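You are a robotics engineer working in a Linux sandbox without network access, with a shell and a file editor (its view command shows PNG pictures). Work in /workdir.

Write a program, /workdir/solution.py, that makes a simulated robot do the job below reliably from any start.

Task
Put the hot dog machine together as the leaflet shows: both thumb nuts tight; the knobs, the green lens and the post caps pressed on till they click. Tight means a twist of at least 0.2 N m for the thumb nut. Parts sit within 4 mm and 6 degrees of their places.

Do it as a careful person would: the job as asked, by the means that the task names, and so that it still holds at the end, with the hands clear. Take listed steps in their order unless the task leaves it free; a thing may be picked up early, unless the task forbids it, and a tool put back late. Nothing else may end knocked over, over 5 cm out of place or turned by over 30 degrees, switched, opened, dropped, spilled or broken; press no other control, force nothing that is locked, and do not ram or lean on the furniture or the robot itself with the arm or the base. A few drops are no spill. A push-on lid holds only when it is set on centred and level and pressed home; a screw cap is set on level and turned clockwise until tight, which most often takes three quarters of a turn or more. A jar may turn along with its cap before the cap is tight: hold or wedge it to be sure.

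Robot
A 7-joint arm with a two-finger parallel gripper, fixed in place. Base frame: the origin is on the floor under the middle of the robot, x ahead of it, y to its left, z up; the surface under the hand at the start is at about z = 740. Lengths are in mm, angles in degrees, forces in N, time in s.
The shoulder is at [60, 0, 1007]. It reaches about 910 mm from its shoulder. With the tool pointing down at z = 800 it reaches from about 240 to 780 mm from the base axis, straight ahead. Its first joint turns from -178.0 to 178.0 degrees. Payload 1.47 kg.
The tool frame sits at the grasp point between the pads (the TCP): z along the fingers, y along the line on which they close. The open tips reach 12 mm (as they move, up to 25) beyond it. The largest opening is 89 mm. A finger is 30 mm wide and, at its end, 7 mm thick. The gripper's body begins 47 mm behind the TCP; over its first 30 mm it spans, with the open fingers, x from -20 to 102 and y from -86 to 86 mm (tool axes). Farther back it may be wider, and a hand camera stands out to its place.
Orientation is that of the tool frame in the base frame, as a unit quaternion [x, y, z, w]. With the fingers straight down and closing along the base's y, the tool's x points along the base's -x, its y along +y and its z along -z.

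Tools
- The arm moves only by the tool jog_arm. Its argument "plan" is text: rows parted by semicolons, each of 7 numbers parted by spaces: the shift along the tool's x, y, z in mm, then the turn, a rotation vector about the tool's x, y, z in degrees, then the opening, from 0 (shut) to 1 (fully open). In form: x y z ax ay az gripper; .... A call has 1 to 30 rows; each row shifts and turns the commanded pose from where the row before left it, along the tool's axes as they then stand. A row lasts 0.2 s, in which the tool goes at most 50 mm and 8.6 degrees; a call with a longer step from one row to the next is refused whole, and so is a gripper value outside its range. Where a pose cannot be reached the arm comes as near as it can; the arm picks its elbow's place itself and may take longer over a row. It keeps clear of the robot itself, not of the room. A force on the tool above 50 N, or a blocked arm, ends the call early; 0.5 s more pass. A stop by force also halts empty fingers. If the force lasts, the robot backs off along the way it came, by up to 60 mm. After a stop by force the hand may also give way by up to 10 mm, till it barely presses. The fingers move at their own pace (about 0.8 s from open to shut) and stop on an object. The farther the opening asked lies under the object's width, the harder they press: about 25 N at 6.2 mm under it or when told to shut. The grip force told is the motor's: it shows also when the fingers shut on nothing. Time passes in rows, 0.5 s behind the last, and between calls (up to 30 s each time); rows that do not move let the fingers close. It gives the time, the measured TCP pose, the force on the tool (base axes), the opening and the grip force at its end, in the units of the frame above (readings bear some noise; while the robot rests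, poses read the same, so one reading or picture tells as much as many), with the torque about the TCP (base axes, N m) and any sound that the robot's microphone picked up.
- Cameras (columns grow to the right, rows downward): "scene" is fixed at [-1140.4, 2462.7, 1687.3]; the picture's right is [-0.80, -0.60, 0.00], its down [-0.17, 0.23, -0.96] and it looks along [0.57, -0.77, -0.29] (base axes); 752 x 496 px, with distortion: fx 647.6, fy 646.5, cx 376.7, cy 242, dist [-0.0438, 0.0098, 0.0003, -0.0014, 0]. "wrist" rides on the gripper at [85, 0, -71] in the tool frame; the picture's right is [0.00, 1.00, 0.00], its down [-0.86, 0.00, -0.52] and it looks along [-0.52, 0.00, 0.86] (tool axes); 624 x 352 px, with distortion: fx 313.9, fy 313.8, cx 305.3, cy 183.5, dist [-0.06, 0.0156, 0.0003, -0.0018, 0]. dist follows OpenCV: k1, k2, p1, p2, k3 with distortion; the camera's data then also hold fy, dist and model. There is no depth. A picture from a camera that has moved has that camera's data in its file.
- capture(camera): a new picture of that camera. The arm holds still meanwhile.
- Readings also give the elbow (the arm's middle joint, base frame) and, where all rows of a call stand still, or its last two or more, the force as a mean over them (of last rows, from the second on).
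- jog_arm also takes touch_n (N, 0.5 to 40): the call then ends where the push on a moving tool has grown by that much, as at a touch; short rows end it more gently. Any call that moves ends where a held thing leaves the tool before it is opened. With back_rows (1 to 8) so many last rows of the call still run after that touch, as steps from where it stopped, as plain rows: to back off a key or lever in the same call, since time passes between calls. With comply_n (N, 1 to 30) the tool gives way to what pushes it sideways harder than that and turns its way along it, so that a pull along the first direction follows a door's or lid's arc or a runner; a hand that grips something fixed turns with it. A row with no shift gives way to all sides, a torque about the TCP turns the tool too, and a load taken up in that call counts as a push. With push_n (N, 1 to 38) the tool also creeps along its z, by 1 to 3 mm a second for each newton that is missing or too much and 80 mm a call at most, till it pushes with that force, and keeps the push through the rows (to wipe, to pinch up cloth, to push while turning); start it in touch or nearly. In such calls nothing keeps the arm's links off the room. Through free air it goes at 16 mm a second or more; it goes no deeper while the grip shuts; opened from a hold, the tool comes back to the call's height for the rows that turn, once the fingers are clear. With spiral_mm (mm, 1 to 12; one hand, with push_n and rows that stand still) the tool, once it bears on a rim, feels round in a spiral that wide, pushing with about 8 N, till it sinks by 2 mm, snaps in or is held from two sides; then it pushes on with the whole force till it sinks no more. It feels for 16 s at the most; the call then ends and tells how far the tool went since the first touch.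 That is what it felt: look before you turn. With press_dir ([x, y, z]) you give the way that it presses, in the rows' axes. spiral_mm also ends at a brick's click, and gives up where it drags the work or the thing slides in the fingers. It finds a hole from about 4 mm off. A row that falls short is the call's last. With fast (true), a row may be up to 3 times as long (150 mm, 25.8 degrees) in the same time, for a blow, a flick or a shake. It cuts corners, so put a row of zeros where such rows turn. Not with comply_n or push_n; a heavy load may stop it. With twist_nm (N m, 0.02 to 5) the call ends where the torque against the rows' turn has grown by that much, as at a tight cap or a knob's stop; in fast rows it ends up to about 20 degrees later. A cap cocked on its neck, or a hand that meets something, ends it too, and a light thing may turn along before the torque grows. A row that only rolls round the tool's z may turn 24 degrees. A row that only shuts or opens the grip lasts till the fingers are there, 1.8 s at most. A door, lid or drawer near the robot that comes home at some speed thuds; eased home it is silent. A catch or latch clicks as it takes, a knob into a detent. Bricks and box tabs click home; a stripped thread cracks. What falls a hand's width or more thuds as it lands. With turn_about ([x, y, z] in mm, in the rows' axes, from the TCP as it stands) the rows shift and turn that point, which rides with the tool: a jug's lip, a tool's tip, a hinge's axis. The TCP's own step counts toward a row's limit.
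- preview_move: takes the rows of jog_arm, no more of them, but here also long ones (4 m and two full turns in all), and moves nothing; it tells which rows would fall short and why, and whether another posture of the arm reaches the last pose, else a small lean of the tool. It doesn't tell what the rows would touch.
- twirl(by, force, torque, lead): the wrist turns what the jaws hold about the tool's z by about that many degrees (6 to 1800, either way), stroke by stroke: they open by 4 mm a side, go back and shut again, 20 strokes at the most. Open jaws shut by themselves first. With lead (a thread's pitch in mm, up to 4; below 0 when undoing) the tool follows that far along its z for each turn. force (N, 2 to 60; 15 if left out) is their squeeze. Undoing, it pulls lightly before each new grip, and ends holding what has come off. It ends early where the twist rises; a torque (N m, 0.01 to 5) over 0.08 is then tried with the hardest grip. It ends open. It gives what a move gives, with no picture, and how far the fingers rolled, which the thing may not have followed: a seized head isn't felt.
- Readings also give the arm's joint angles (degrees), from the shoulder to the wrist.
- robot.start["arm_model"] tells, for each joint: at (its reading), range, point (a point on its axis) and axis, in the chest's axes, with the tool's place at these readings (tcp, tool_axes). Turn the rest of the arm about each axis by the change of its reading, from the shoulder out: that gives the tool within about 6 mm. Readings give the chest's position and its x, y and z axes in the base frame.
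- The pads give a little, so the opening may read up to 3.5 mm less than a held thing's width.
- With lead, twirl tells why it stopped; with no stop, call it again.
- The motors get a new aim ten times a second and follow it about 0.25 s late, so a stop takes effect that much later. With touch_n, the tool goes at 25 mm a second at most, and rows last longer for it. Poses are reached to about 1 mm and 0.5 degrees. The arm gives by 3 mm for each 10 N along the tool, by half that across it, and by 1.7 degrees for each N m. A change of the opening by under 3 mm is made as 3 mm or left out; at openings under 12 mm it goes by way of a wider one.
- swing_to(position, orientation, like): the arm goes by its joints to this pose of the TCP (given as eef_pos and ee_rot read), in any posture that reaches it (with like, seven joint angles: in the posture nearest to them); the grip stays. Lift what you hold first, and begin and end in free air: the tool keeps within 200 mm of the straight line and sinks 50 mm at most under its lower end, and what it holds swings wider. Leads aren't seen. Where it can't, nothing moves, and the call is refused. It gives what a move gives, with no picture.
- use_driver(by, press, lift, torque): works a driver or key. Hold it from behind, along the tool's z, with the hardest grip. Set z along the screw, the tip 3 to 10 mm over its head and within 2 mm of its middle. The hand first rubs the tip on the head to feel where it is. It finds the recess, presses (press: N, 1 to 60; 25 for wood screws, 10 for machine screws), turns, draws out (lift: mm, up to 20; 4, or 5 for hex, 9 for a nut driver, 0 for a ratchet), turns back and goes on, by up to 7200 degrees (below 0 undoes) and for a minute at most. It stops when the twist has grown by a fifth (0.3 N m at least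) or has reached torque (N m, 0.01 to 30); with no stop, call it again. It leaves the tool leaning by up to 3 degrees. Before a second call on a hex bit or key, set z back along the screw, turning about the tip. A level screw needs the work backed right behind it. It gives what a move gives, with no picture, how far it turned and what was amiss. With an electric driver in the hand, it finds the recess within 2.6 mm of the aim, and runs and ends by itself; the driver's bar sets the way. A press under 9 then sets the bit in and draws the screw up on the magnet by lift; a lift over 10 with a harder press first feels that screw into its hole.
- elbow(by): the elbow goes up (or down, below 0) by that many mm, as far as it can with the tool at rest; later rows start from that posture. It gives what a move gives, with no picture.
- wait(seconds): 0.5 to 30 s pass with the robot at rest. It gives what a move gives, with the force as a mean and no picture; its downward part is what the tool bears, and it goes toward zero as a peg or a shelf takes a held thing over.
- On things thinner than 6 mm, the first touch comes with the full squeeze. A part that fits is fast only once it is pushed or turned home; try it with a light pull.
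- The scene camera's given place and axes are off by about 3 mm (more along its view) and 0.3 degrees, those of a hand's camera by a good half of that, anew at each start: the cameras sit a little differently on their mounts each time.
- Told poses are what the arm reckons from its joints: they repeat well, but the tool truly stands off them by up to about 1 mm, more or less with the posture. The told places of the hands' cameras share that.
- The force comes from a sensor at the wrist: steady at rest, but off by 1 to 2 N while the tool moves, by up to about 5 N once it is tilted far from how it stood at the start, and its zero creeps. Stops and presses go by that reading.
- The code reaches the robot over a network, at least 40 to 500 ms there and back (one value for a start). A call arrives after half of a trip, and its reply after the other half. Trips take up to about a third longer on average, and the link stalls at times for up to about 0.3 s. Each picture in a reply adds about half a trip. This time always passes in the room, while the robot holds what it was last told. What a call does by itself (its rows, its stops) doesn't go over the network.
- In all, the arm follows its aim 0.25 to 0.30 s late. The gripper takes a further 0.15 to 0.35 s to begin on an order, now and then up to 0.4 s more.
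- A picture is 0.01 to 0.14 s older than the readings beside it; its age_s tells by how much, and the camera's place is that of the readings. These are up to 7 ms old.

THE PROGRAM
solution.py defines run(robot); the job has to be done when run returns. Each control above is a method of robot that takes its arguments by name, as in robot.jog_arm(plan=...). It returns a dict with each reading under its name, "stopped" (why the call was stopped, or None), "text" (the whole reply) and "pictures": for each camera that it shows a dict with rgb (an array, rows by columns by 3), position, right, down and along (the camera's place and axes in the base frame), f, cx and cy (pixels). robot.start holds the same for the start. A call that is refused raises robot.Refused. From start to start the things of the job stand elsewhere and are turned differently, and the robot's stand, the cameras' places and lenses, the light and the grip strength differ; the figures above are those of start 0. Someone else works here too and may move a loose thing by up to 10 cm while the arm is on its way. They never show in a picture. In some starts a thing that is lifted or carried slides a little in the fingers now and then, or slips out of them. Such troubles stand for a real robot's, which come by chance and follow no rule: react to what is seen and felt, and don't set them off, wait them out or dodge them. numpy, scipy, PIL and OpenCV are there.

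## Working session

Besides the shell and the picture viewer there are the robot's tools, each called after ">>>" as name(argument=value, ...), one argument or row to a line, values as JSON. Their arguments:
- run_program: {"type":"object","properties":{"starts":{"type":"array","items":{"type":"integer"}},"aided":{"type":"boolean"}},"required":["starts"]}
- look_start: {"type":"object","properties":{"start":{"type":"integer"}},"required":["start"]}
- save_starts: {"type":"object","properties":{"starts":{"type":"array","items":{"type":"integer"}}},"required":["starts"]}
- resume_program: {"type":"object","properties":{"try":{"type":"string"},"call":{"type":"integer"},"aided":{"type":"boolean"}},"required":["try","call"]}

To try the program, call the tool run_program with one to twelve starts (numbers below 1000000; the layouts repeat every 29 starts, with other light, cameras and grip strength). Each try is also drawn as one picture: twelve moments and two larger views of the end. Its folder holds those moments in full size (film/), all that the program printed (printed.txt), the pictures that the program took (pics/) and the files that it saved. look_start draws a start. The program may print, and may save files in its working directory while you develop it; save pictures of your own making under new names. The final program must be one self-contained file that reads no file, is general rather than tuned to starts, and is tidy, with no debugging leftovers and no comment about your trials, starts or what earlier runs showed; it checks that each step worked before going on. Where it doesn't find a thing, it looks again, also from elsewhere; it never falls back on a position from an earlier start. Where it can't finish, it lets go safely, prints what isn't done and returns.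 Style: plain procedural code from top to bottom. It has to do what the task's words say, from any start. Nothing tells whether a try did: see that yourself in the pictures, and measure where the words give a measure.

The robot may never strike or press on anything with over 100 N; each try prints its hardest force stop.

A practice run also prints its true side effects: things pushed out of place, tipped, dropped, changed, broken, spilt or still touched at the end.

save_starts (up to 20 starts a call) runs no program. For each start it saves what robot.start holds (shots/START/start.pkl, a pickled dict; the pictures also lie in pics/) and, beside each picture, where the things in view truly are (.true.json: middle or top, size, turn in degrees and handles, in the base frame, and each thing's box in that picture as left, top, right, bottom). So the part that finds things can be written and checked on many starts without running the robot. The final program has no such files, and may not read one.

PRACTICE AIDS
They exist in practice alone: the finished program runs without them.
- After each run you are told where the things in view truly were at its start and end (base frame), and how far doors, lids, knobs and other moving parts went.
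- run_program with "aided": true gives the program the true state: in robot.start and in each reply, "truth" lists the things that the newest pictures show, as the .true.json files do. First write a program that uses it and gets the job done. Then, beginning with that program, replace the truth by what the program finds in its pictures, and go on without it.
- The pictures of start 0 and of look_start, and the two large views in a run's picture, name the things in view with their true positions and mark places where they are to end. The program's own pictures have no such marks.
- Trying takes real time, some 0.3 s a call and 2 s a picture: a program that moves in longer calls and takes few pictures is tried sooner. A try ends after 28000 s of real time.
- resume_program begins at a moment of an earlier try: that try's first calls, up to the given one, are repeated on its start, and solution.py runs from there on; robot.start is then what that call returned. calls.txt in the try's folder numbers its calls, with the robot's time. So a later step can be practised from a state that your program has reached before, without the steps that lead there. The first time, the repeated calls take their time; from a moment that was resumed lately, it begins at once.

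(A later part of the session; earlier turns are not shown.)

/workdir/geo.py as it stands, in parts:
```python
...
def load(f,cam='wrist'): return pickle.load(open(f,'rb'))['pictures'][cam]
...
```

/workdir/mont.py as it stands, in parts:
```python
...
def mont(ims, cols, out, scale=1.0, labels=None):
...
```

>>> run_program(
  starts=[254,269,273,274,280,281,250,255,257,259,262,263],
)

```text
start 254: the program ran to its end; ended at 1907 s after 745 calls; force stops 0; side effects: none; picture: runs/052_start254/film.png
truly, at the start (base frame, mm): hot dog machine middle [339.0, 44.0, 800.0], turned -92.0 degrees; grease tray middle [411.0, -229.0, 753.0], turned 2.0 degrees; steel roller middle [319.0, 466.0, 764.0], turned 2.0 degrees; steel roller middle [320.0, 424.0, 764.0], turned 2.0 degrees; steel roller middle [321.0, 380.0, 764.0], turned 2.0 degrees; steel roller middle [323.0, 334.0, 764.0], turned 2.0 degrees; steel roller middle [324.0, 290.0, 764.0], turned 2.0 degrees; bearing strip middle [330.0, 558.0, 754.0], turned -77.0 degrees; bearing cover middle [321.0, -362.0, 751.0], turned -91.0 degrees; guard post middle [544.0, 313.0, 823.0], turned 90.0 degrees; bearing strip middle [344.0, 651.0, 754.0], turned 92.0 degrees; bearing cover middle [576.0, -514.0, 751.0], turned 95.0 degrees; guard post middle [546.0, -61.0, 823.0], turned -90.0 degrees; guard pane middle [548.0, 126.0, 804.0], turned -90.0 degrees; heat knob middle [704.0, -372.0, 750.0], turned -38.0 degrees; post cap middle [432.0, -446.0, 748.0], turned -140.0 degrees
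truly, at the end (base frame, mm): hot dog machine middle [339.0, 44.0, 800.0], turned -92.0 degrees; grease tray middle [372.0, 44.0, 803.0], turned 89.0 degrees; steel roller middle [443.0, 41.0, 835.0], turned 88.0 degrees; steel roller middle [407.0, 43.0, 835.0], turned 88.0 degrees; steel roller middle [371.0, 44.0, 835.0], turned 88.0 degrees; steel roller middle [335.0, 45.0, 835.0], turned 88.0 degrees; steel roller middle [299.0, 45.0, 835.0], turned 88.0 degrees; bearing strip middle [375.0, 178.0, 829.0], turned -92.0 degrees; bearing cover middle [376.0, 187.0, 836.0], turned 88.0 degrees; guard post middle [263.0, 194.0, 870.0], turned 88.0 degrees; bearing strip middle [367.0, -92.0, 829.0], turned -92.0 degrees; bearing cover middle [369.0, -100.0, 836.0], turned -92.0 degrees; guard post middle [255.0, -102.0, 870.0], turned -92.0 degrees; guard pane middle [259.0, 46.0, 877.0], turned -92.0 degrees; thumb nut middle [368.0, -108.0, 855.0], turned 119.0 degrees; heat knob middle [232.0, -13.0, 807.0], turned -172.0 degrees
Trouble: the arm was stopped on its way
Trouble: the arm was stopped on its way
The hot dog machine is put together.

start 269: the program ran to its end; ended at 1410 s after 523 calls; force stops 0; side effects: none; picture: runs/052_start269/film.png
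truly, at the start (base frame, mm): hot dog machine middle [422.0, 62.0, 800.0], turned -90.0 degrees; grease tray middle [401.0, -230.0, 753.0], turned 0.0 degrees; steel roller middle [435.0, 457.0, 764.0], turned 0.0 degrees; steel roller middle [435.0, 415.0, 764.0], turned 0.0 degrees; steel roller middle [435.0, 371.0, 764.0], turned 0.0 degrees; steel roller middle [435.0, 325.0, 764.0], turned 0.0 degrees; steel roller middle [435.0, 281.0, 764.0], turned 0.0 degrees; bearing strip middle [413.0, 522.0, 754.0], turned -97.0 degrees; bearing cover middle [381.0, -365.0, 751.0], turned -97.0 degrees; guard post middle [609.0, 218.0, 823.0], turned 89.0 degrees; bearing strip middle [486.0, 589.0, 754.0], turned -86.0 degrees; bearing cover middle [415.0, -466.0, 751.0], turned -93.0 degrees; guard post middle [600.0, -156.0, 823.0], turned -91.0 degrees; guard pane middle [607.0, 31.0, 804.0], turned -91.0 degrees; thumb nut middle [739.0, -205.0, 747.0], turned 33.0 degrees; heat knob middle [670.0, 110.0, 750.0], turned 168.0 degrees
truly, at the end (base frame, mm): hot dog machine middle [422.0, 62.0, 800.0], turned -90.0 degrees; grease tray middle [454.0, 63.0, 803.0], turned 90.0 degrees; steel roller middle [525.0, 63.0, 835.0], turned 90.0 degrees; steel roller middle [489.0, 63.0, 835.0], turned 90.0 degrees; steel roller middle [381.0, 63.0, 835.0], turned 90.0 degrees; steel roller middle [417.0, 63.0, 835.0], turned 90.0 degrees; steel roller middle [453.0, 63.0, 835.0], turned 90.0 degrees; bearing strip middle [453.0, 198.0, 829.0], turned -90.0 degrees; bearing cover middle [454.0, 206.0, 836.0], turned 90.0 degrees; guard post middle [341.0, 210.0, 870.0], turned 90.0 degrees; bearing cover middle [455.0, -81.0, 836.0], turned -90.0 degrees; guard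 post middle [341.0, -86.0, 870.0], turned -90.0 degrees; guard pane middle [341.0, 61.0, 877.0], turned -90.0 degrees; heat knob middle [316.0, 2.0, 807.0], turned 167.0 degrees; post cap middle [341.0, -86.0, 945.0], turned -115.0 degrees; thumb nut middle [454.0, 213.0, 855.0], turned -132.0 degrees
The hot dog machine is put together.

start 273: the program ran to its end; ended at 2414 s after 862 calls; force stops 0; side effects: none; picture: runs/052_start273/film.png
truly, at the start (base frame, mm): hot dog machine middle [399.0, -63.0, 800.0], turned -93.0 degrees; grease tray middle [405.0, -330.0, 753.0], turned 0.0 degrees; steel roller middle [405.0, 336.0, 764.0], turned -3.0 degrees; steel roller middle [402.0, 294.0, 764.0], turned -3.0 degrees; steel roller middle [400.0, 250.0, 764.0], turned -3.0 degrees; steel roller middle [397.0, 204.0, 764.0], turned -3.0 degrees; steel roller middle [395.0, 160.0, 764.0], turned -3.0 degrees; bearing strip middle [379.0, 421.0, 754.0], turned 77.0 degrees; bearing cover middle [379.0, -457.0, 751.0], turned -89.0 degrees; guard post middle [615.0, 140.0, 823.0], turned 93.0 degrees; bearing strip middle [518.0, 562.0, 754.0], turned -130.0 degrees; bearing cover middle [416.0, -611.0, 751.0], turned -16.0 degrees; guard post middle [633.0, -233.0, 823.0], turned -87.0 degrees; guard pane middle [626.0, -47.0, 804.0], turned -87.0 degrees; thumb nut middle [648.0, -378.0, 747.0], turned -66.0 degrees; heat knob middle [538.0, -622.0, 750.0], turned 19.0 degrees
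truly, at the end (base frame, mm): hot dog machine middle [399.0, -63.0, 800.0], turned -92.0 degrees; grease tray middle [432.0, -62.0, 803.0], turned 88.0 degrees; steel roller middle [502.0, -65.0, 835.0], turned 88.0 degrees; steel roller middle [467.0, -65.0, 835.0], turned -92.0 degrees; steel roller middle [358.0, -60.0, 835.0], turned -92.0 degrees; steel roller middle [395.0, -62.0, 835.0], turned -92.0 degrees; steel roller middle [430.0, -63.0, 835.0], turned -92.0 degrees; bearing strip middle [436.0, 72.0, 829.0], turned 88.0 degrees; bearing cover middle [426.0, -207.0, 836.0], turned -92.0 degrees; guard post middle [325.0, 89.0, 870.0], turned 88.0 degrees; bearing strip middle [425.0, -199.0, 829.0], turned -92.0 degrees; bearing cover middle [438.0, 80.0, 836.0], turned 88.0 degrees; guard post middle [312.0, -207.0, 870.0], turned -92.0 degrees; guard pane middle [627.0, -46.0, 804.0], turned -87.0 degrees; thumb nut middle [438.0, 87.0, 855.0], turned -46.0 degrees; heat knob middle [291.0, -118.0, 807.0], turned -164.0 degrees
Trouble: the roller is not where it was
Trouble: the roller is not where it was
Trouble: the pane is not where it was
Trouble: no pane was found
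Not done: pane, cap, cap

start 274: the program ran to its end; ended at 2932 s after 1018 calls; force stops 8, the hardest at 50 N; side effects: none; picture: runs/052_start274/film.png
truly, at the start (base frame, mm): hot dog machine middle [419.0, 102.0, 800.0], turned -86.0 degrees; grease tray middle [387.0, -176.0, 753.0], turned -2.0 degrees; steel roller middle [466.0, 519.0, 764.0], turned -1.0 degrees; steel roller middle [465.0, 477.0, 764.0], turned -1.0 degrees; steel roller middle [465.0, 433.0, 764.0], turned -1.0 degrees; steel roller middle [464.0, 387.0, 764.0], turned -1.0 degrees; steel roller middle [463.0, 343.0, 764.0], turned -1.0 degrees; bearing strip middle [386.0, 603.0, 754.0], turned -99.0 degrees; bearing cover middle [410.0, -340.0, 751.0], turned -76.0 degrees; guard post middle [605.0, 286.0, 823.0], turned 90.0 degrees; bearing strip middle [389.0, 668.0, 754.0], turned 77.0 degrees; bearing cover middle [449.0, -467.0, 751.0], turned -108.0 degrees; guard post middle [608.0, -88.0, 823.0], turned -90.0 degrees; guard pane middle [609.0, 99.0, 804.0], turned -90.0 degrees; thumb nut middle [662.0, -311.0, 747.0], turned 169.0 degrees; heat knob middle [578.0, -177.0, 750.0], turned 171.0 degrees
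truly, at the end (base frame, mm): hot dog machine middle [419.0, 102.0, 800.0], turned -86.0 degrees; grease tray middle [452.0, 106.0, 803.0], turned 94.0 degrees; steel roller middle [522.0, 111.0, 835.0], turned 94.0 degrees; steel roller middle [486.0, 108.0, 835.0], turned 94.0 degrees; steel roller middle [379.0, 99.0, 835.0], turned 94.0 degrees; steel roller middle [451.0, 106.0, 835.0], turned 94.0 degrees; steel roller middle [415.0, 102.0, 835.0], turned 94.0 degrees; bearing strip middle [441.0, 240.0, 829.0], turned -86.0 degrees; bearing cover middle [464.0, -38.0, 836.0], turned -86.0 degrees; guard post middle [327.0, 244.0, 870.0], turned 95.0 degrees; bearing cover middle [440.0, 249.0, 836.0], turned 94.0 degrees; guard post middle [512.0, -114.0, 749.0], turned -83.0 degrees; guard pane middle [610.0, 99.0, 804.0], turned -89.0 degrees; heat knob middle [310.0, 154.0, 807.0], turned -139.0 degrees; post cap middle [629.0, -149.0, 748.0], turned -12.0 degrees; thumb nut middle [463.0, -46.0, 855.0], turned 0.0 degrees
Trouble: the cover is not where it was
Trouble: the arm was stopped on its way
Trouble: the arm was stopped on its way
Trouble: the arm was stopped on its way
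Trouble: the arm was stopped on its way
Trouble: the fingers met something beside the post
Trouble: the arm was stopped on its way
Trouble: the arm was stopped on its way
Trouble: the fingers met something beside the post
Trouble: the arm was stopped on its way
Trouble: the fingers met something beside the post
Trouble: the arm was stopped on its way
Trouble: the fingers met something beside the post
Trouble: the fingers met something beside the post
Trouble: the fingers met something beside the post
Trouble: the fingers met something beside the post
Trouble: the arm was stopped on its way
Not done: post, pane, cap, cap

start 280: the program ran to its end; ended at 1503 s after 561 calls; force stops 0; side effects: none; picture: runs/052_start280/film.png
truly, at the start (base frame, mm): hot dog machine middle [387.0, -37.0, 800.0], turned -92.0 degrees; grease tray middle [432.0, -321.0, 753.0], turned 1.0 degrees; steel roller middle [516.0, 423.0, 752.0], turned -178.0 degrees; steel roller middle [421.0, 352.0, 764.0], turned -14.0 degrees; steel roller middle [410.0, 309.0, 764.0], turned -14.0 degrees; steel roller middle [399.0, 264.0, 764.0], turned -14.0 degrees; steel roller middle [389.0, 221.0, 764.0], turned -14.0 degrees; bearing strip middle [378.0, 555.0, 754.0], turned -108.0 degrees; bearing cover middle [422.0, -462.0, 751.0], turned 96.0 degrees; guard post middle [618.0, 79.0, 823.0], turned 88.0 degrees; bearing strip middle [452.0, 485.0, 754.0], turned -82.0 degrees; bearing cover middle [326.0, -619.0, 751.0], turned -19.0 degrees; guard post middle [606.0, -294.0, 823.0], turned -92.0 degrees; guard pane middle [614.0, -108.0, 804.0], turned -92.0 degrees; thumb nut middle [679.0, -413.0, 747.0], turned 50.0 degrees; heat knob middle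 [683.0, -126.0, 750.0], turned 143.0 degrees
truly, at the end (base frame, mm): hot dog machine middle [387.0, -37.0, 800.0], turned -92.0 degrees; grease tray middle [419.0, -38.0, 803.0], turned -92.0 degrees; steel roller middle [491.0, -41.0, 835.0], turned 88.0 degrees; steel roller middle [454.0, -40.0, 835.0], turned -92.0 degrees; steel roller middle [418.0, -38.0, 835.0], turned -92.0 degrees; steel roller middle [382.0, -37.0, 835.0], turned -92.0 degrees; steel roller middle [346.0, -35.0, 835.0], turned -92.0 degrees; bearing strip middle [424.0, 97.0, 829.0], turned -92.0 degrees; bearing cover middle [413.0, -182.0, 836.0], turned -92.0 degrees; guard post middle [312.0, 114.0, 870.0], turned 88.0 degrees; bearing strip middle [413.0, -174.0, 829.0], turned -92.0 degrees; bearing cover middle [426.0, 105.0, 836.0], turned 88.0 degrees; guard post middle [300.0, -182.0, 870.0], turned -92.0 degrees; guard pane middle [306.0, -33.0, 877.0], turned -92.0 degrees; thumb nut middle [425.0, 112.0, 855.0], turned -79.0 degrees; heat knob middle [284.0, 27.0, 807.0], turned 154.0 degrees
The hot dog machine is put together.

start 281: the program ran to its end; ended at 1869 s after 691 calls; force stops 0; side effects: none; picture: runs/052_start281/film.png
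truly, at the start (base frame, mm): hot dog machine middle [343.0, -37.0, 800.0], turned -89.0 degrees; grease tray middle [357.0, -333.0, 753.0], turned -175.0 degrees; steel roller middle [385.0, 357.0, 764.0], turned 0.0 degrees; steel roller middle [364.0, 535.0, 752.0], turned -171.0 degrees; steel roller middle [385.0, 271.0, 764.0], turned 0.0 degrees; steel roller middle [385.0, 225.0, 764.0], turned 0.0 degrees; steel roller middle [385.0, 181.0, 764.0], turned 0.0 degrees; bearing strip middle [362.0, 435.0, 754.0], turned 86.0 degrees; bearing cover middle [330.0, -463.0, 751.0], turned -90.0 degrees; guard post middle [581.0, 108.0, 823.0], turned 89.0 degrees; bearing strip middle [335.0, 470.0, 754.0], turned -90.0 degrees; bearing cover middle [345.0, -619.0, 751.0], turned -10.0 degrees; guard post middle [572.0, -266.0, 823.0], turned -91.0 degrees; guard pane middle [579.0, -79.0, 804.0], turned -91.0 degrees; thumb nut middle [515.0, -523.0, 747.0], turned -168.0 degrees; heat knob middle [756.0, -424.0, 750.0], turned 42.0 degrees
truly, at the end (base frame, mm): hot dog machine middle [343.0, -37.0, 800.0], turned -89.0 degrees; grease tray middle [376.0, -36.0, 803.0], turned 91.0 degrees; steel roller middle [338.0, -36.0, 835.0], turned -89.0 degrees; steel roller middle [302.0, -36.0, 835.0], turned 91.0 degrees; steel roller middle [374.0, -35.0, 835.0], turned -89.0 degrees; steel roller middle [411.0, -35.0, 835.0], turned -89.0 degrees; steel roller middle [447.0, -34.0, 835.0], turned -89.0 degrees; bearing cover middle [379.0, -181.0, 836.0], turned -89.0 degrees; guard post middle [260.0, 110.0, 870.0], turned 91.0 degrees; bearing strip middle [378.0, -172.0, 829.0], turned -89.0 degrees; bearing cover middle [374.0, 108.0, 836.0], turned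 91.0 degrees; guard post middle [265.0, -187.0, 870.0], turned -89.0 degrees; guard pane middle [263.0, -38.0, 877.0], turned -89.0 degrees; thumb nut middle [378.0, -188.0, 855.0], turned -173.0 degrees; heat knob middle [239.0, -99.0, 807.0], turned 133.0 degrees; post cap middle [265.0, -186.0, 945.0], turned -85.0 degrees
Trouble: the roller is not where it was
Trouble: the nut is not where it was
Trouble: the lens does not sit right
Trouble: the cap does not sit right
The hot dog machine is put together.

start 250: the program ran to its end; ended at 1670 s after 548 calls; force stops 0; side effects: none; picture: runs/052_start250/film.png
truly, at the start (base frame, mm): hot dog machine middle [336.0, -35.0, 800.0], turned -87.0 degrees; grease tray middle [353.0, -320.0, 753.0], turned -4.0 degrees; steel roller middle [385.0, 357.0, 764.0], turned 0.0 degrees; steel roller middle [385.0, 315.0, 764.0], turned 0.0 degrees; steel roller middle [385.0, 271.0, 764.0], turned 0.0 degrees; steel roller middle [385.0, 225.0, 764.0], turned 0.0 degrees; steel roller middle [385.0, 181.0, 764.0], turned 0.0 degrees; bearing strip middle [301.0, 420.0, 754.0], turned 88.0 degrees; bearing cover middle [336.0, -455.0, 751.0], turned -87.0 degrees; guard post middle [530.0, 114.0, 823.0], turned 92.0 degrees; bearing strip middle [426.0, 528.0, 754.0], turned 145.0 degrees; bearing cover middle [304.0, -558.0, 751.0], turned -75.0 degrees; guard post middle [540.0, -260.0, 823.0], turned -88.0 degrees; guard pane middle [538.0, -73.0, 804.0], turned -88.0 degrees; heat knob middle [555.0, -618.0, 750.0], turned -151.0 degrees; post cap middle [755.0, -153.0, 748.0], turned -78.0 degrees
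truly, at the end (base frame, mm): hot dog machine middle [336.0, -35.0, 800.0], turned -87.0 degrees; grease tray middle [368.0, -34.0, 803.0], turned -87.0 degrees; steel roller middle [403.0, -32.0, 835.0], turned -87.0 degrees; steel roller middle [367.0, -34.0, 835.0], turned -87.0 degrees; steel roller middle [332.0, -35.0, 835.0], turned -87.0 degrees; steel roller middle [296.0, -37.0, 835.0], turned -87.0 degrees; steel roller middle [439.0, -31.0, 835.0], turned -87.0 degrees; bearing strip middle [374.0, -169.0, 829.0], turned 93.0 degrees; bearing cover middle [362.0, 110.0, 836.0], turned 93.0 degrees; guard post middle [249.0, 109.0, 870.0], turned 93.0 degrees; bearing strip middle [362.0, 102.0, 829.0], turned 93.0 degrees; bearing cover middle [376.0, -177.0, 836.0], turned -87.0 degrees; guard post middle [262.0, -187.0, 870.0], turned -87.0 degrees; guard pane middle [255.0, -38.0, 877.0], turned -87.0 degrees; thumb nut middle [362.0, 117.0, 855.0], turned -69.0 degrees; heat knob middle [233.0, -100.0, 807.0], turned 17.0 degrees
The hot dog machine is put together.

start 255: the program ran to its end; ended at 1681 s after 595 calls; force stops 0; side effects: none; picture: runs/052_start255/film.png
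truly, at the start (base frame, mm): hot dog machine middle [375.0, 194.0, 800.0], turned -92.0 degrees; grease tray middle [355.0, -80.0, 753.0], turned 0.0 degrees; steel roller middle [386.0, 612.0, 764.0], turned -1.0 degrees; steel roller middle [385.0, 570.0, 764.0], turned -1.0 degrees; steel roller middle [465.0, 524.0, 763.0], turned -2.0 degrees; steel roller middle [383.0, 480.0, 764.0], turned -1.0 degrees; steel roller middle [382.0, 436.0, 764.0], turned -1.0 degrees; bearing strip middle [383.0, 693.0, 754.0], turned -92.0 degrees; bearing cover middle [706.0, -224.0, 751.0], turned -121.0 degrees; guard post middle [585.0, 330.0, 823.0], turned 85.0 degrees; bearing strip middle [310.0, 766.0, 754.0], turned 117.0 degrees; bearing cover middle [341.0, -353.0, 751.0], turned 64.0 degrees; guard post middle [554.0, -43.0, 823.0], turned -95.0 degrees; guard pane middle [572.0, 144.0, 804.0], turned -95.0 degrees; thumb nut middle [551.0, -214.0, 747.0], turned -68.0 degrees; heat knob middle [679.0, 5.0, 750.0], turned -68.0 degrees
truly, at the end (base frame, mm): hot dog machine middle [375.0, 194.0, 800.0], turned -92.0 degrees; grease tray middle [408.0, 193.0, 803.0], turned 87.0 degrees; steel roller middle [407.0, 192.0, 835.0], turned 88.0 degrees; steel roller middle [443.0, 190.0, 835.0], turned 88.0 degrees; steel roller middle [479.0, 188.0, 835.0], turned 88.0 degrees; steel roller middle [371.0, 194.0, 835.0], turned 88.0 degrees; steel roller middle [335.0, 195.0, 835.0], turned 88.0 degrees; bearing cover middle [403.0, 49.0, 836.0], turned -92.0 degrees; guard post middle [302.0, 345.0, 870.0], turned 87.0 degrees; bearing cover middle [415.0, 336.0, 836.0], turned 88.0 degrees; guard post middle [289.0, 49.0, 870.0], turned -93.0 degrees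; guard pane middle [295.0, 197.0, 877.0], turned -93.0 degrees; thumb nut middle [401.0, 42.0, 855.0], turned -52.0 degrees; heat knob middle [273.0, 258.0, 807.0], turned -13.0 degrees; post cap middle [302.0, 345.0, 945.0], turned -173.0 degrees; thumb nut middle [414.0, 343.0, 855.0], turned 170.0 degrees
Trouble: the strip is not where it was
The hot dog machine is put together.

start 257: the program ran to its end; ended at 1444 s after 523 calls; force stops 0; side effects: none; picture: runs/052_start257/film.png
truly, at the start (base frame, mm): hot dog machine middle [410.0, 44.0, 800.0], turned -88.0 degrees; grease tray middle [444.0, -229.0, 753.0], turned -1.0 degrees; steel roller middle [436.0, 445.0, 764.0], turned -7.0 degrees; steel roller middle [431.0, 404.0, 764.0], turned -7.0 degrees; steel roller middle [425.0, 360.0, 764.0], turned -7.0 degrees; steel roller middle [419.0, 314.0, 764.0], turned -7.0 degrees; steel roller middle [413.0, 271.0, 764.0], turned -7.0 degrees; bearing strip middle [464.0, 527.0, 754.0], turned -89.0 degrees; bearing cover middle [453.0, -374.0, 751.0], turned -83.0 degrees; guard post middle [619.0, 248.0, 823.0], turned 91.0 degrees; bearing strip middle [391.0, 645.0, 754.0], turned -51.0 degrees; bearing cover middle [368.0, -533.0, 751.0], turned 21.0 degrees; guard post middle [626.0, -126.0, 823.0], turned -89.0 degrees; guard pane middle [625.0, 61.0, 804.0], turned -89.0 degrees; thumb nut middle [459.0, -474.0, 747.0], turned 139.0 degrees; heat knob middle [727.0, 38.0, 750.0], turned 123.0 degrees
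truly, at the end (base frame, mm): hot dog machine middle [410.0, 44.0, 800.0], turned -88.0 degrees; grease tray middle [443.0, 45.0, 803.0], turned 92.0 degrees; steel roller middle [513.0, 48.0, 835.0], turned 92.0 degrees; steel roller middle [477.0, 47.0, 835.0], turned 92.0 degrees; steel roller middle [405.0, 44.0, 835.0], turned 92.0 degrees; steel roller middle [369.0, 43.0, 835.0], turned 92.0 degrees; steel roller middle [441.0, 46.0, 835.0], turned 92.0 degrees; bearing strip middle [438.0, 181.0, 829.0], turned -88.0 degrees; bearing cover middle [447.0, -99.0, 836.0], turned -88.0 degrees; guard post middle [325.0, 190.0, 870.0], turned 92.0 degrees; bearing strip middle [446.0, -90.0, 829.0], turned 92.0 degrees; bearing cover middle [438.0, 189.0, 836.0], turned 92.0 degrees; guard post middle [334.0, -106.0, 870.0], turned -88.0 degrees; guard pane middle [329.0, 41.0, 877.0], turned -88.0 degrees; thumb nut middle [448.0, -105.0, 855.0], turned 150.0 degrees; heat knob middle [303.0, 101.0, 807.0], turned 140.0 degrees
The hot dog machine is put together.

start 259: the program ran to its end; ended at 1542 s after 566 calls; force stops 0; side effects: none; picture: runs/052_start259/film.png
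truly, at the start (base frame, mm): hot dog machine middle [393.0, 108.0, 800.0], turned -86.0 degrees; grease tray middle [418.0, -181.0, 753.0], turned 1.0 degrees; steel roller middle [440.0, 584.0, 752.0], turned -178.0 degrees; steel roller middle [354.0, 492.0, 764.0], turned -1.0 degrees; steel roller middle [353.0, 448.0, 764.0], turned -1.0 degrees; steel roller middle [352.0, 402.0, 764.0], turned -1.0 degrees; steel roller middle [351.0, 358.0, 764.0], turned -1.0 degrees; bearing strip middle [377.0, 681.0, 754.0], turned -84.0 degrees; bearing cover middle [445.0, -303.0, 751.0], turned -90.0 degrees; guard post middle [604.0, 314.0, 823.0], turned 86.0 degrees; bearing strip middle [398.0, 627.0, 754.0], turned -84.0 degrees; bearing cover middle [418.0, -460.0, 751.0], turned 76.0 degrees; guard post middle [574.0, -59.0, 823.0], turned -94.0 degrees; guard pane middle [592.0, 127.0, 804.0], turned -94.0 degrees; thumb nut middle [609.0, -238.0, 747.0], turned 31.0 degrees; heat knob middle [671.0, 8.0, 750.0], turned -27.0 degrees
truly, at the end (base frame, mm): hot dog machine middle [393.0, 108.0, 800.0], turned -86.0 degrees; grease tray middle [427.0, 111.0, 803.0], turned 94.0 degrees; steel roller middle [497.0, 116.0, 835.0], turned -86.0 degrees; steel roller middle [460.0, 113.0, 835.0], turned 94.0 degrees; steel roller middle [426.0, 110.0, 835.0], turned 94.0 degrees; steel roller middle [389.0, 107.0, 835.0], turned 94.0 degrees; steel roller middle [353.0, 104.0, 835.0], turned 94.0 degrees; bearing strip middle [435.0, -24.0, 829.0], turned 94.0 degrees; bearing cover middle [437.0, -32.0, 836.0], turned -85.0 degrees; guard post middle [302.0, 249.0, 870.0], turned 94.0 degrees; bearing strip middle [415.0, 246.0, 829.0], turned 94.0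 degrees; bearing cover middle [415.0, 254.0, 836.0], turned 94.0 degrees; guard post middle [324.0, -46.0, 870.0], turned -86.0 degrees; guard pane middle [313.0, 101.0, 877.0], turned -86.0 degrees; heat knob middle [284.0, 160.0, 807.0], turned 8.0 degrees; post cap middle [302.0, 249.0, 945.0], turned -15.0 degrees
Trouble: the tray is not where it was
The hot dog machine is put together.

start 262: the program ran to its end; ended at 1572 s after 513 calls; force stops 0; side effects: none; picture: runs/052_start262/film.png
truly, at the start (base frame, mm): hot dog machine middle [408.0, -46.0, 800.0], turned 94.0 degrees; grease tray middle [399.0, -339.0, 753.0], turned 1.0 degrees; steel roller middle [397.0, 368.0, 764.0], turned 1.0 degrees; steel roller middle [397.0, 326.0, 764.0], turned 1.0 degrees; steel roller middle [398.0, 282.0, 764.0], turned 1.0 degrees; steel roller middle [398.0, 236.0, 764.0], turned 1.0 degrees; steel roller middle [399.0, 192.0, 764.0], turned 1.0 degrees; bearing strip middle [350.0, 424.0, 754.0], turned -89.0 degrees; bearing cover middle [416.0, -474.0, 751.0], turned -88.0 degrees; guard post middle [591.0, 142.0, 823.0], turned 91.0 degrees; bearing strip middle [434.0, 519.0, 754.0], turned 132.0 degrees; bearing cover middle [376.0, -535.0, 751.0], turned -90.0 degrees; guard post middle [595.0, -232.0, 823.0], turned -89.0 degrees; guard pane middle [595.0, -45.0, 804.0], turned -89.0 degrees; thumb nut middle [556.0, -447.0, 747.0], turned 153.0 degrees; heat knob middle [695.0, -106.0, 750.0], turned 62.0 degrees
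truly, at the end (base frame, mm): hot dog machine middle [409.0, -46.0, 800.0], turned 94.0 degrees; grease tray middle [376.0, -48.0, 803.0], turned -86.0 degrees; steel roller middle [305.0, -54.0, 835.0], turned -86.0 degrees; steel roller middle [341.0, -51.0, 835.0], turned -86.0 degrees; steel roller middle [377.0, -48.0, 835.0], turned -86.0 degrees; steel roller middle [413.0, -46.0, 835.0], turned -86.0 degrees; steel roller middle [449.0, -44.0, 835.0], turned -86.0 degrees; bearing cover middle [388.0, -192.0, 836.0], turned -86.0 degrees; guard post middle [477.0, 108.0, 870.0], turned 94.0 degrees; bearing strip middle [387.0, -184.0, 829.0], turned 94.0 degrees; bearing cover middle [365.0, 95.0, 836.0], turned 94.0 degrees; guard post middle [500.0, -187.0, 870.0], turned -86.0 degrees; guard pane middle [488.0, -39.0, 877.0], turned -86.0 degrees; thumb nut middle [388.0, -199.0, 855.0], turned 148.0 degrees; heat knob middle [509.0, 22.0, 807.0], turned 82.0 degrees; post cap middle [500.0, -187.0, 945.0], turned -100.0 degrees
The hot dog machine is put together.

start 263: the program ran to its end; ended at 2137 s after 780 calls; force stops 0; side effects: none; picture: runs/052_start263/film.png
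truly, at the start (base frame, mm): hot dog machine middle [400.0, -52.0, 800.0], turned -94.0 degrees; grease tray middle [388.0, -334.0, 753.0], turned 177.0 degrees; steel roller middle [416.0, 349.0, 764.0], turned 0.0 degrees; steel roller middle [416.0, 307.0, 764.0], turned 0.0 degrees; steel roller middle [416.0, 263.0, 764.0], turned 0.0 degrees; steel roller middle [416.0, 217.0, 764.0], turned 0.0 degrees; steel roller middle [416.0, 173.0, 764.0], turned 0.0 degrees; bearing strip middle [325.0, 419.0, 754.0], turned -86.0 degrees; bearing cover middle [361.0, -482.0, 751.0], turned -105.0 degrees; guard post middle [609.0, 112.0, 823.0], turned 98.0 degrees; bearing strip middle [520.0, 489.0, 754.0], turned 157.0 degrees; bearing cover middle [345.0, -631.0, 751.0], turned 44.0 degrees; guard post middle [664.0, -258.0, 823.0], turned -82.0 degrees; guard pane middle [639.0, -73.0, 804.0], turned -82.0 degrees; thumb nut middle [566.0, -557.0, 747.0], turned 34.0 degrees; heat knob middle [591.0, -395.0, 750.0], turned 20.0 degrees
truly, at the end (base frame, mm): hot dog machine middle [400.0, -52.0, 800.0], turned -94.0 degrees; grease tray middle [433.0, -54.0, 803.0], turned 86.0 degrees; steel roller middle [433.0, -54.0, 835.0], turned -94.0 degrees; steel roller middle [396.0, -51.0, 835.0], turned -94.0 degrees; steel roller middle [360.0, -49.0, 835.0], turned -94.0 degrees; steel roller middle [503.0, -60.0, 835.0], turned -94.0 degrees; steel roller middle [467.0, -57.0, 835.0], turned 86.0 degrees; bearing strip middle [422.0, -189.0, 829.0], turned -95.0 degrees; bearing cover middle [422.0, -197.0, 836.0], turned -95.0 degrees; guard post middle [332.0, 102.0, 870.0], turned 86.0 degrees; bearing strip middle [443.0, 80.0, 829.0], turned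 86.0 degrees; bearing cover middle [444.0, 90.0, 836.0], turned 86.0 degrees; guard post middle [308.0, -193.0, 870.0], turned -94.0 degrees; guard pane middle [320.0, -46.0, 877.0], turned -94.0 degrees; thumb nut middle [421.0, -205.0, 855.0], turned -131.0 degrees; heat knob middle [300.0, 16.0, 807.0], turned 57.0 degrees
Trouble: the arm was stopped on its way
Trouble: the arm was stopped on its way
Trouble: the roller is not where it was
Trouble: the arm was stopped on its way
The hot dog machine is put together.
```

```bash
cd /workdir; ls runs/052_start273/pics | wc -l; ls runs/052_start273/pics | tail -130 | grep png | tr '\n' ' '; echo; ls runs/052_start274/pics | grep png | tail -90 | tr '\n' ' '; cat runs/052_start273/pics/$(ls runs/052_start273/pics | grep json | tail -1) | head -c 900; echo; tail -5 runs/052_start273/calls.txt
```

```text
400
751_wrist.png 753_wrist.png 759_wrist.png 761_wrist.png 763_wrist.png 767_wrist.png 769_wrist.png 771_wrist.png 773_wrist.png 775_wrist.png 777_wrist.png 781_wrist.png 783_wrist.png 785_wrist.png 791_wrist.png 793_wrist.png 796_wrist.png 799_wrist.png 802_wrist.png 804_wrist.png 807_wrist.png 809_wrist.png 812_wrist.png 816_wrist.png 818_wrist.png 820_wrist.png 826_wrist.png 828_wrist.png 830_wrist.png 833_wrist.png 835_wrist.png 837_wrist.png 839_wrist.png 841_wrist.png 843_wrist.png 846_wrist.png 848_wrist.png 850_wrist.png 856_wrist.png 858_wrist.png 860_wrist.png 864_wrist.png 866_wrist.png 868_wrist.png 872_wrist.png 874_wrist.png 876_wrist.png 879_wrist.png 881_wrist.png 884_wrist.png 890_wrist.png 892_wrist.png 894_wrist.png 897_wrist.png 899_wrist.png 901_wrist.png 903_wrist.png 905_wrist.png 907_wrist.png 911_wrist.png 914_wrist.png 916_wrist.png 919_wrist.png 921_wrist.png 924_wrist.png 
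674_wrist.png 676_wrist.png 679_wrist.png 682_wrist.png 685_wrist.png 688_wrist.png 692_wrist.png 703_wrist.png 706_wrist.png 708_wrist.png 713_wrist.png 715_wrist.png 718_wrist.png 721_wrist.png 723_wrist.png 726_wrist.png 729_wrist.png 736_wrist.png 739_wrist.png 742_wrist.png 745_wrist.png 747_wrist.png 751_wrist.png 754_wrist.png 760_wrist.png 762_wrist.png 765_wrist.png 769_wrist.png 771_wrist.png 774_wrist.png 777_wrist.png 779_wrist.png 782_wrist.png 785_wrist.png 797_wrist.png 802_wrist.png 804_wrist.png 808_wrist.png 810_wrist.png 812_wrist.png 816_wrist.png 819_wrist.png 822_wrist.png 825_wrist.png 832_wrist.png 835_wrist.png 839_wrist.png 845_wrist.png 847_wrist.png 850_wrist.png 853_wrist.png 856_wrist.png 859_wrist.png 862_wrist.png 873_wrist.png 876_wrist.png 879_wrist.png 882_wrist.png 885_wrist.png 888_wrist.png 891_wrist.png 897_wrist.png 901_wrist.png 904_wrist.png 908_wrist.png 910_wrist.png 912_wrist.png 915_wrist.png 918_wrist.png 921_wrist.png 924_wrist.png 936_wrist.png 938_wrist.png 941_wrist.png 945_wrist.png 947_wrist.png 950_wrist.png 953_wrist.png 956_wrist.png 959_wrist.png 962_wrist.png 973_wrist.png 976_wrist.png 978_wrist.png 982_wrist.png 985_wrist.png 988_wrist.png 993_wrist.png 996_wrist.png 999_wrist.png {"position": [280.5, -123.4, 1119.1], "right": [-0.8518, 0.5239, -0.0013], "down": [0.4486, 0.7307, 0.5146], "along": [0.2706, 0.4378, -0.8575], "f": 313.9, "cx": 305.3, "cy": 183.5, "fy": 313.8, "dist": [-0.06, 0.0156, 0.0003, -0.0018, 0], "model": "radial", "age_s": 0.038}
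858 2406.6 s capture
859 2411.1 s jog_arm
860 2412.3 s swing_to
861 2412.5 s capture
862 2414.1 s jog_arm
```

View /workdir/runs/052_start274/film.png

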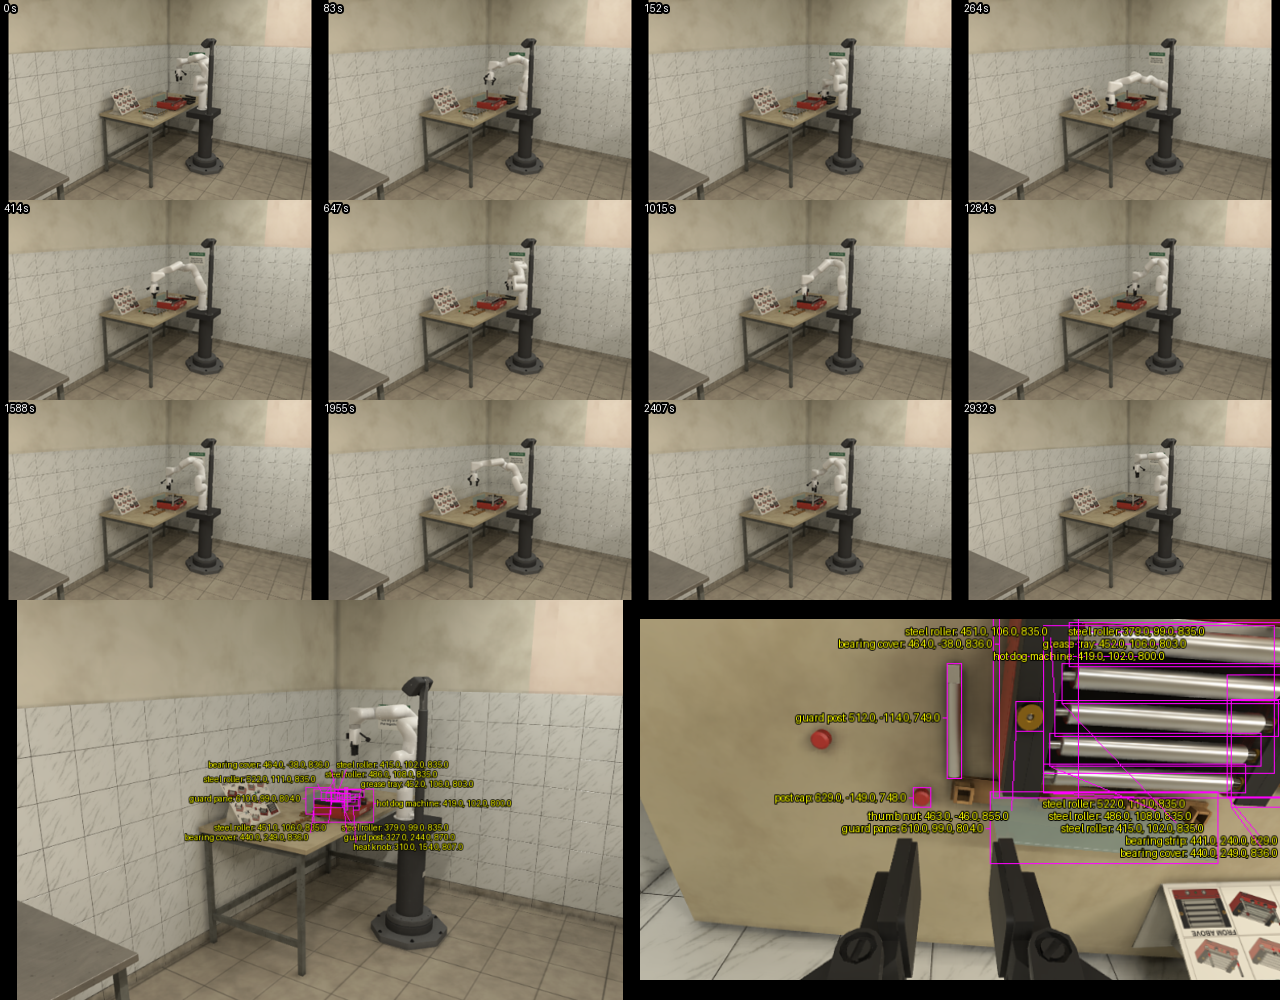

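```bash
cd /workdir; ls runs/052_start274 runs/052_start274/film; cat mont.py; python3 - <<'E'
import json,glob,numpy as np
for run,n in (('274',150),('273',150)):
    fs=sorted(glob.glob('runs/052_start%s/pics/*_wrist.json'%run),key=lambda f:int(f.split('/')[-1].split('_')[0]))
    print(run,len(fs))
    print(' '.join('%s:%s'%(f.split('/')[-1].split('_')[0],','.join('%d'%v for v in json.load(open(f))['position'])) for f in fs[-n:][:60]))
E
```

```text
runs/052_start274:
calls.txt
film
film.png
pics
printed.txt
solution.py

runs/052_start274/film:
00_0s.png
01_83s.png
02_152s.png
03_264s.png
04_414s.png
05_647s.png
06_1015s.png
07_1284s.png
08_1588s.png
09_1955s.png
10_2407s.png
11_2932s.png
import sys, pickle, numpy as np, cv2
from PIL import Image
def mont(ims, cols, out, scale=1.0, labels=None):
    ims=[cv2.resize(i,None,fx=scale,fy=scale,interpolation=cv2.INTER_AREA if scale<1 else cv2.INTER_CUBIC) if scale!=1 else i.copy() for i in ims]
    h=max(i.shape[0] for i in ims); w=max(i.shape[1] for i in ims)
    rows=(len(ims)+cols-1)//cols
    M=np.zeros((rows*h,cols*w,3),np.uint8)
    for k,i in enumerate(ims):
        i=np.ascontiguousarray(i)
        if labels: cv2.putText(i,str(labels[k]),(4,16),0,0.55,(255,255,0),2)
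        M[k//cols*h:k//cols*h+i.shape[0],k%cols*w:k%cols*w+i.shape[1]]=i
    Image.fromarray(M).save(out)
274 210
494:771,24,837 515:603,202,1026 519:604,200,966 534:389,302,1076 537:606,-1,1026 541:607,-1,965 549:417,38,1122 551:398,-103,1150 554:341,-232,1123 560:560,348,1084 562:604,287,1098 565:624,215,1083 569:530,-27,969 572:511,-112,995 575:484,-197,968 579:483,-116,946 588:481,25,1123 591:511,-114,1150 594:454,-244,1122 598:553,341,1084 600:602,287,1098 604:628,215,1083 607:519,-25,969 612:511,-113,995 615:480,-196,968 618:556,-108,919 625:512,30,1122 630:510,-114,1150 633:481,-253,1123 638:537,322,1084 640:603,285,1098 643:648,227,1084 646:513,-25,968 649:510,-113,995 652:452,-180,967 655:556,-108,918 663:445,12,1123 666:510,-113,1151 669:499,-255,1123 674:539,325,1084 676:603,286,1099 679:648,227,1084 682:557,-38,969 685:510,-114,985 688:440,-165,968 692:581,-105,918 703:464,20,1123 706:509,-113,1150 708:487,-253,1123 713:578,358,1083 715:603,287,1098 718:649,228,1083 721:498,-26,969 723:511,-113,996 726:487,-198,968 729:556,-107,918 736:427,4,1122 739:510,-113,1150 742:405,-208,1122 745:534,-27,968
273 199
301:281,403,1122 303:406,334,1151 307:469,206,1122 312:318,407,1044 315:406,337,1065 318:467,241,1044 321:491,331,1003 341:391,-691,937 345:394,-693,846 361:463,-456,935 365:466,-456,845 381:720,-421,897 385:723,-421,837 425:745,-182,897 430:747,-181,837 473:698,289,897 477:699,291,837 496:651,-407,898 500:654,-407,837 519:535,-493,858 526:537,-517,803 547:619,54,1026 551:620,54,966 566:407,115,1076 569:629,-150,1026 573:630,-148,965 589:379,-260,1076 591:310,-291,1076 594:322,3,1075 599:630,-133,1037 603:626,93,1122 605:623,-48,1150 607:606,-189,1122 611:624,26,1045 613:622,-48,1060 615:597,-119,1045 619:318,15,1119 621:320,-59,1133 624:282,-123,1118 630:421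,275,1230 632:524,-38,1230 634:368,-325,1230 637:305,-543,1230 640:534,-397,1230 642:646,-144,1230 644:644,125,1231 646:545,381,1230 648:318,532,1230 652:612,25,1046 654:623,-48,1060 656:602,-120,1046 660:316,16,1119 662:320,-57,1133 664:296,-130,1118 667:611,93,1122 669:625,-47,1150 671:587,-185,1121 676:616,26,1045 678:623,-48,1060 680:603,-121,1045
```

```bash
cd /workdir; cat > tmp/pv.py <<'E'
import sys,numpy as np
sys.path.insert(0,'/workdir')
from PIL import Image
from mont import mont
run=sys.argv[1];ids=[a for a in sys.argv[2:] if '=' not in a];o=dict(a.split('=') for a in sys.argv[2:] if '=' in a)
mont([np.array(Image.open('/workdir/runs/%s/pics/%03d_wrist.png'%(run,int(i))).convert('RGB')) for i in ids],int(o.get('c',2)),'/workdir/tmp/%s.png'%o.get('o','a'),float(o.get('s',1)),ids)
E
python3 tmp/pv.py 052_start274 541 572 579 618 655 692 729 612 c=2; python3 tmp/pv.py 052_start273 591 594 599 611 613 615 621 654 c=2 o=b; sed -n 500,560p runs/052_start274/calls.txt | tr '\n' ';'
```

```text
500 1563.1 s jog_arm;501 1564.4 s jog_arm;502 1565.6 s jog_arm;503 1567.1 s swing_to;504 1567.4 s capture;505 1572.3 s jog_arm;506 1572.7 s capture;507 1577.1 s jog_arm;508 1578.4 s swing_to;509 1578.7 s capture;510 1588.3 s jog_arm;511 1590.9 s jog_arm;512 1591.2 s capture;513 1595.6 s jog_arm;514 1596.8 s swing_to;515 1597.1 s capture;516 1601.5 s jog_arm;517 1602.8 s swing_to;518 1603.2 s capture;519 1612.0 s jog_arm;520 1613.8 s swing_to;521 1615.6 s jog_arm;522 1616.0 s capture;523 1617.8 s jog_arm;524 1619.9 s jog_arm;525 1621.3 s jog_arm;526 1623.5 s jog_arm;527 1625.6 s jog_arm;528 1626.8 s swing_to;529 1631.9 s jog_arm;530 1633.9 s jog_arm;531 1634.2 s capture;532 1639.6 s jog_arm;533 1640.9 s swing_to;534 1641.2 s capture;535 1645.7 s jog_arm;536 1646.9 s swing_to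;537 1647.2 s capture;538 1659.3 s jog_arm;539 1662.2 s jog_arm;540 1664.1 s swing_to;541 1664.4 s capture;542 1669.8 s jog_arm;543 1670.1 s capture;544 1674.1 s jog_arm;545 1675.5 s swing_to;546 1675.9 s capture;547 1685.7 s jog_arm;548 1688.7 s jog_arm;549 1689.0 s capture;550 1693.8 s jog_arm;551 1695.1 s jog_arm;552 1696.3 s jog_arm;553 1697.6 s swing_to;554 1697.8 s capture;555 1702.1 s jog_arm;556 1703.5 s swing_to;557 1703.8 s capture;558 1716.8 s jog_arm;559 1718.6 s jog_arm;560 1718.8 s capture;
```

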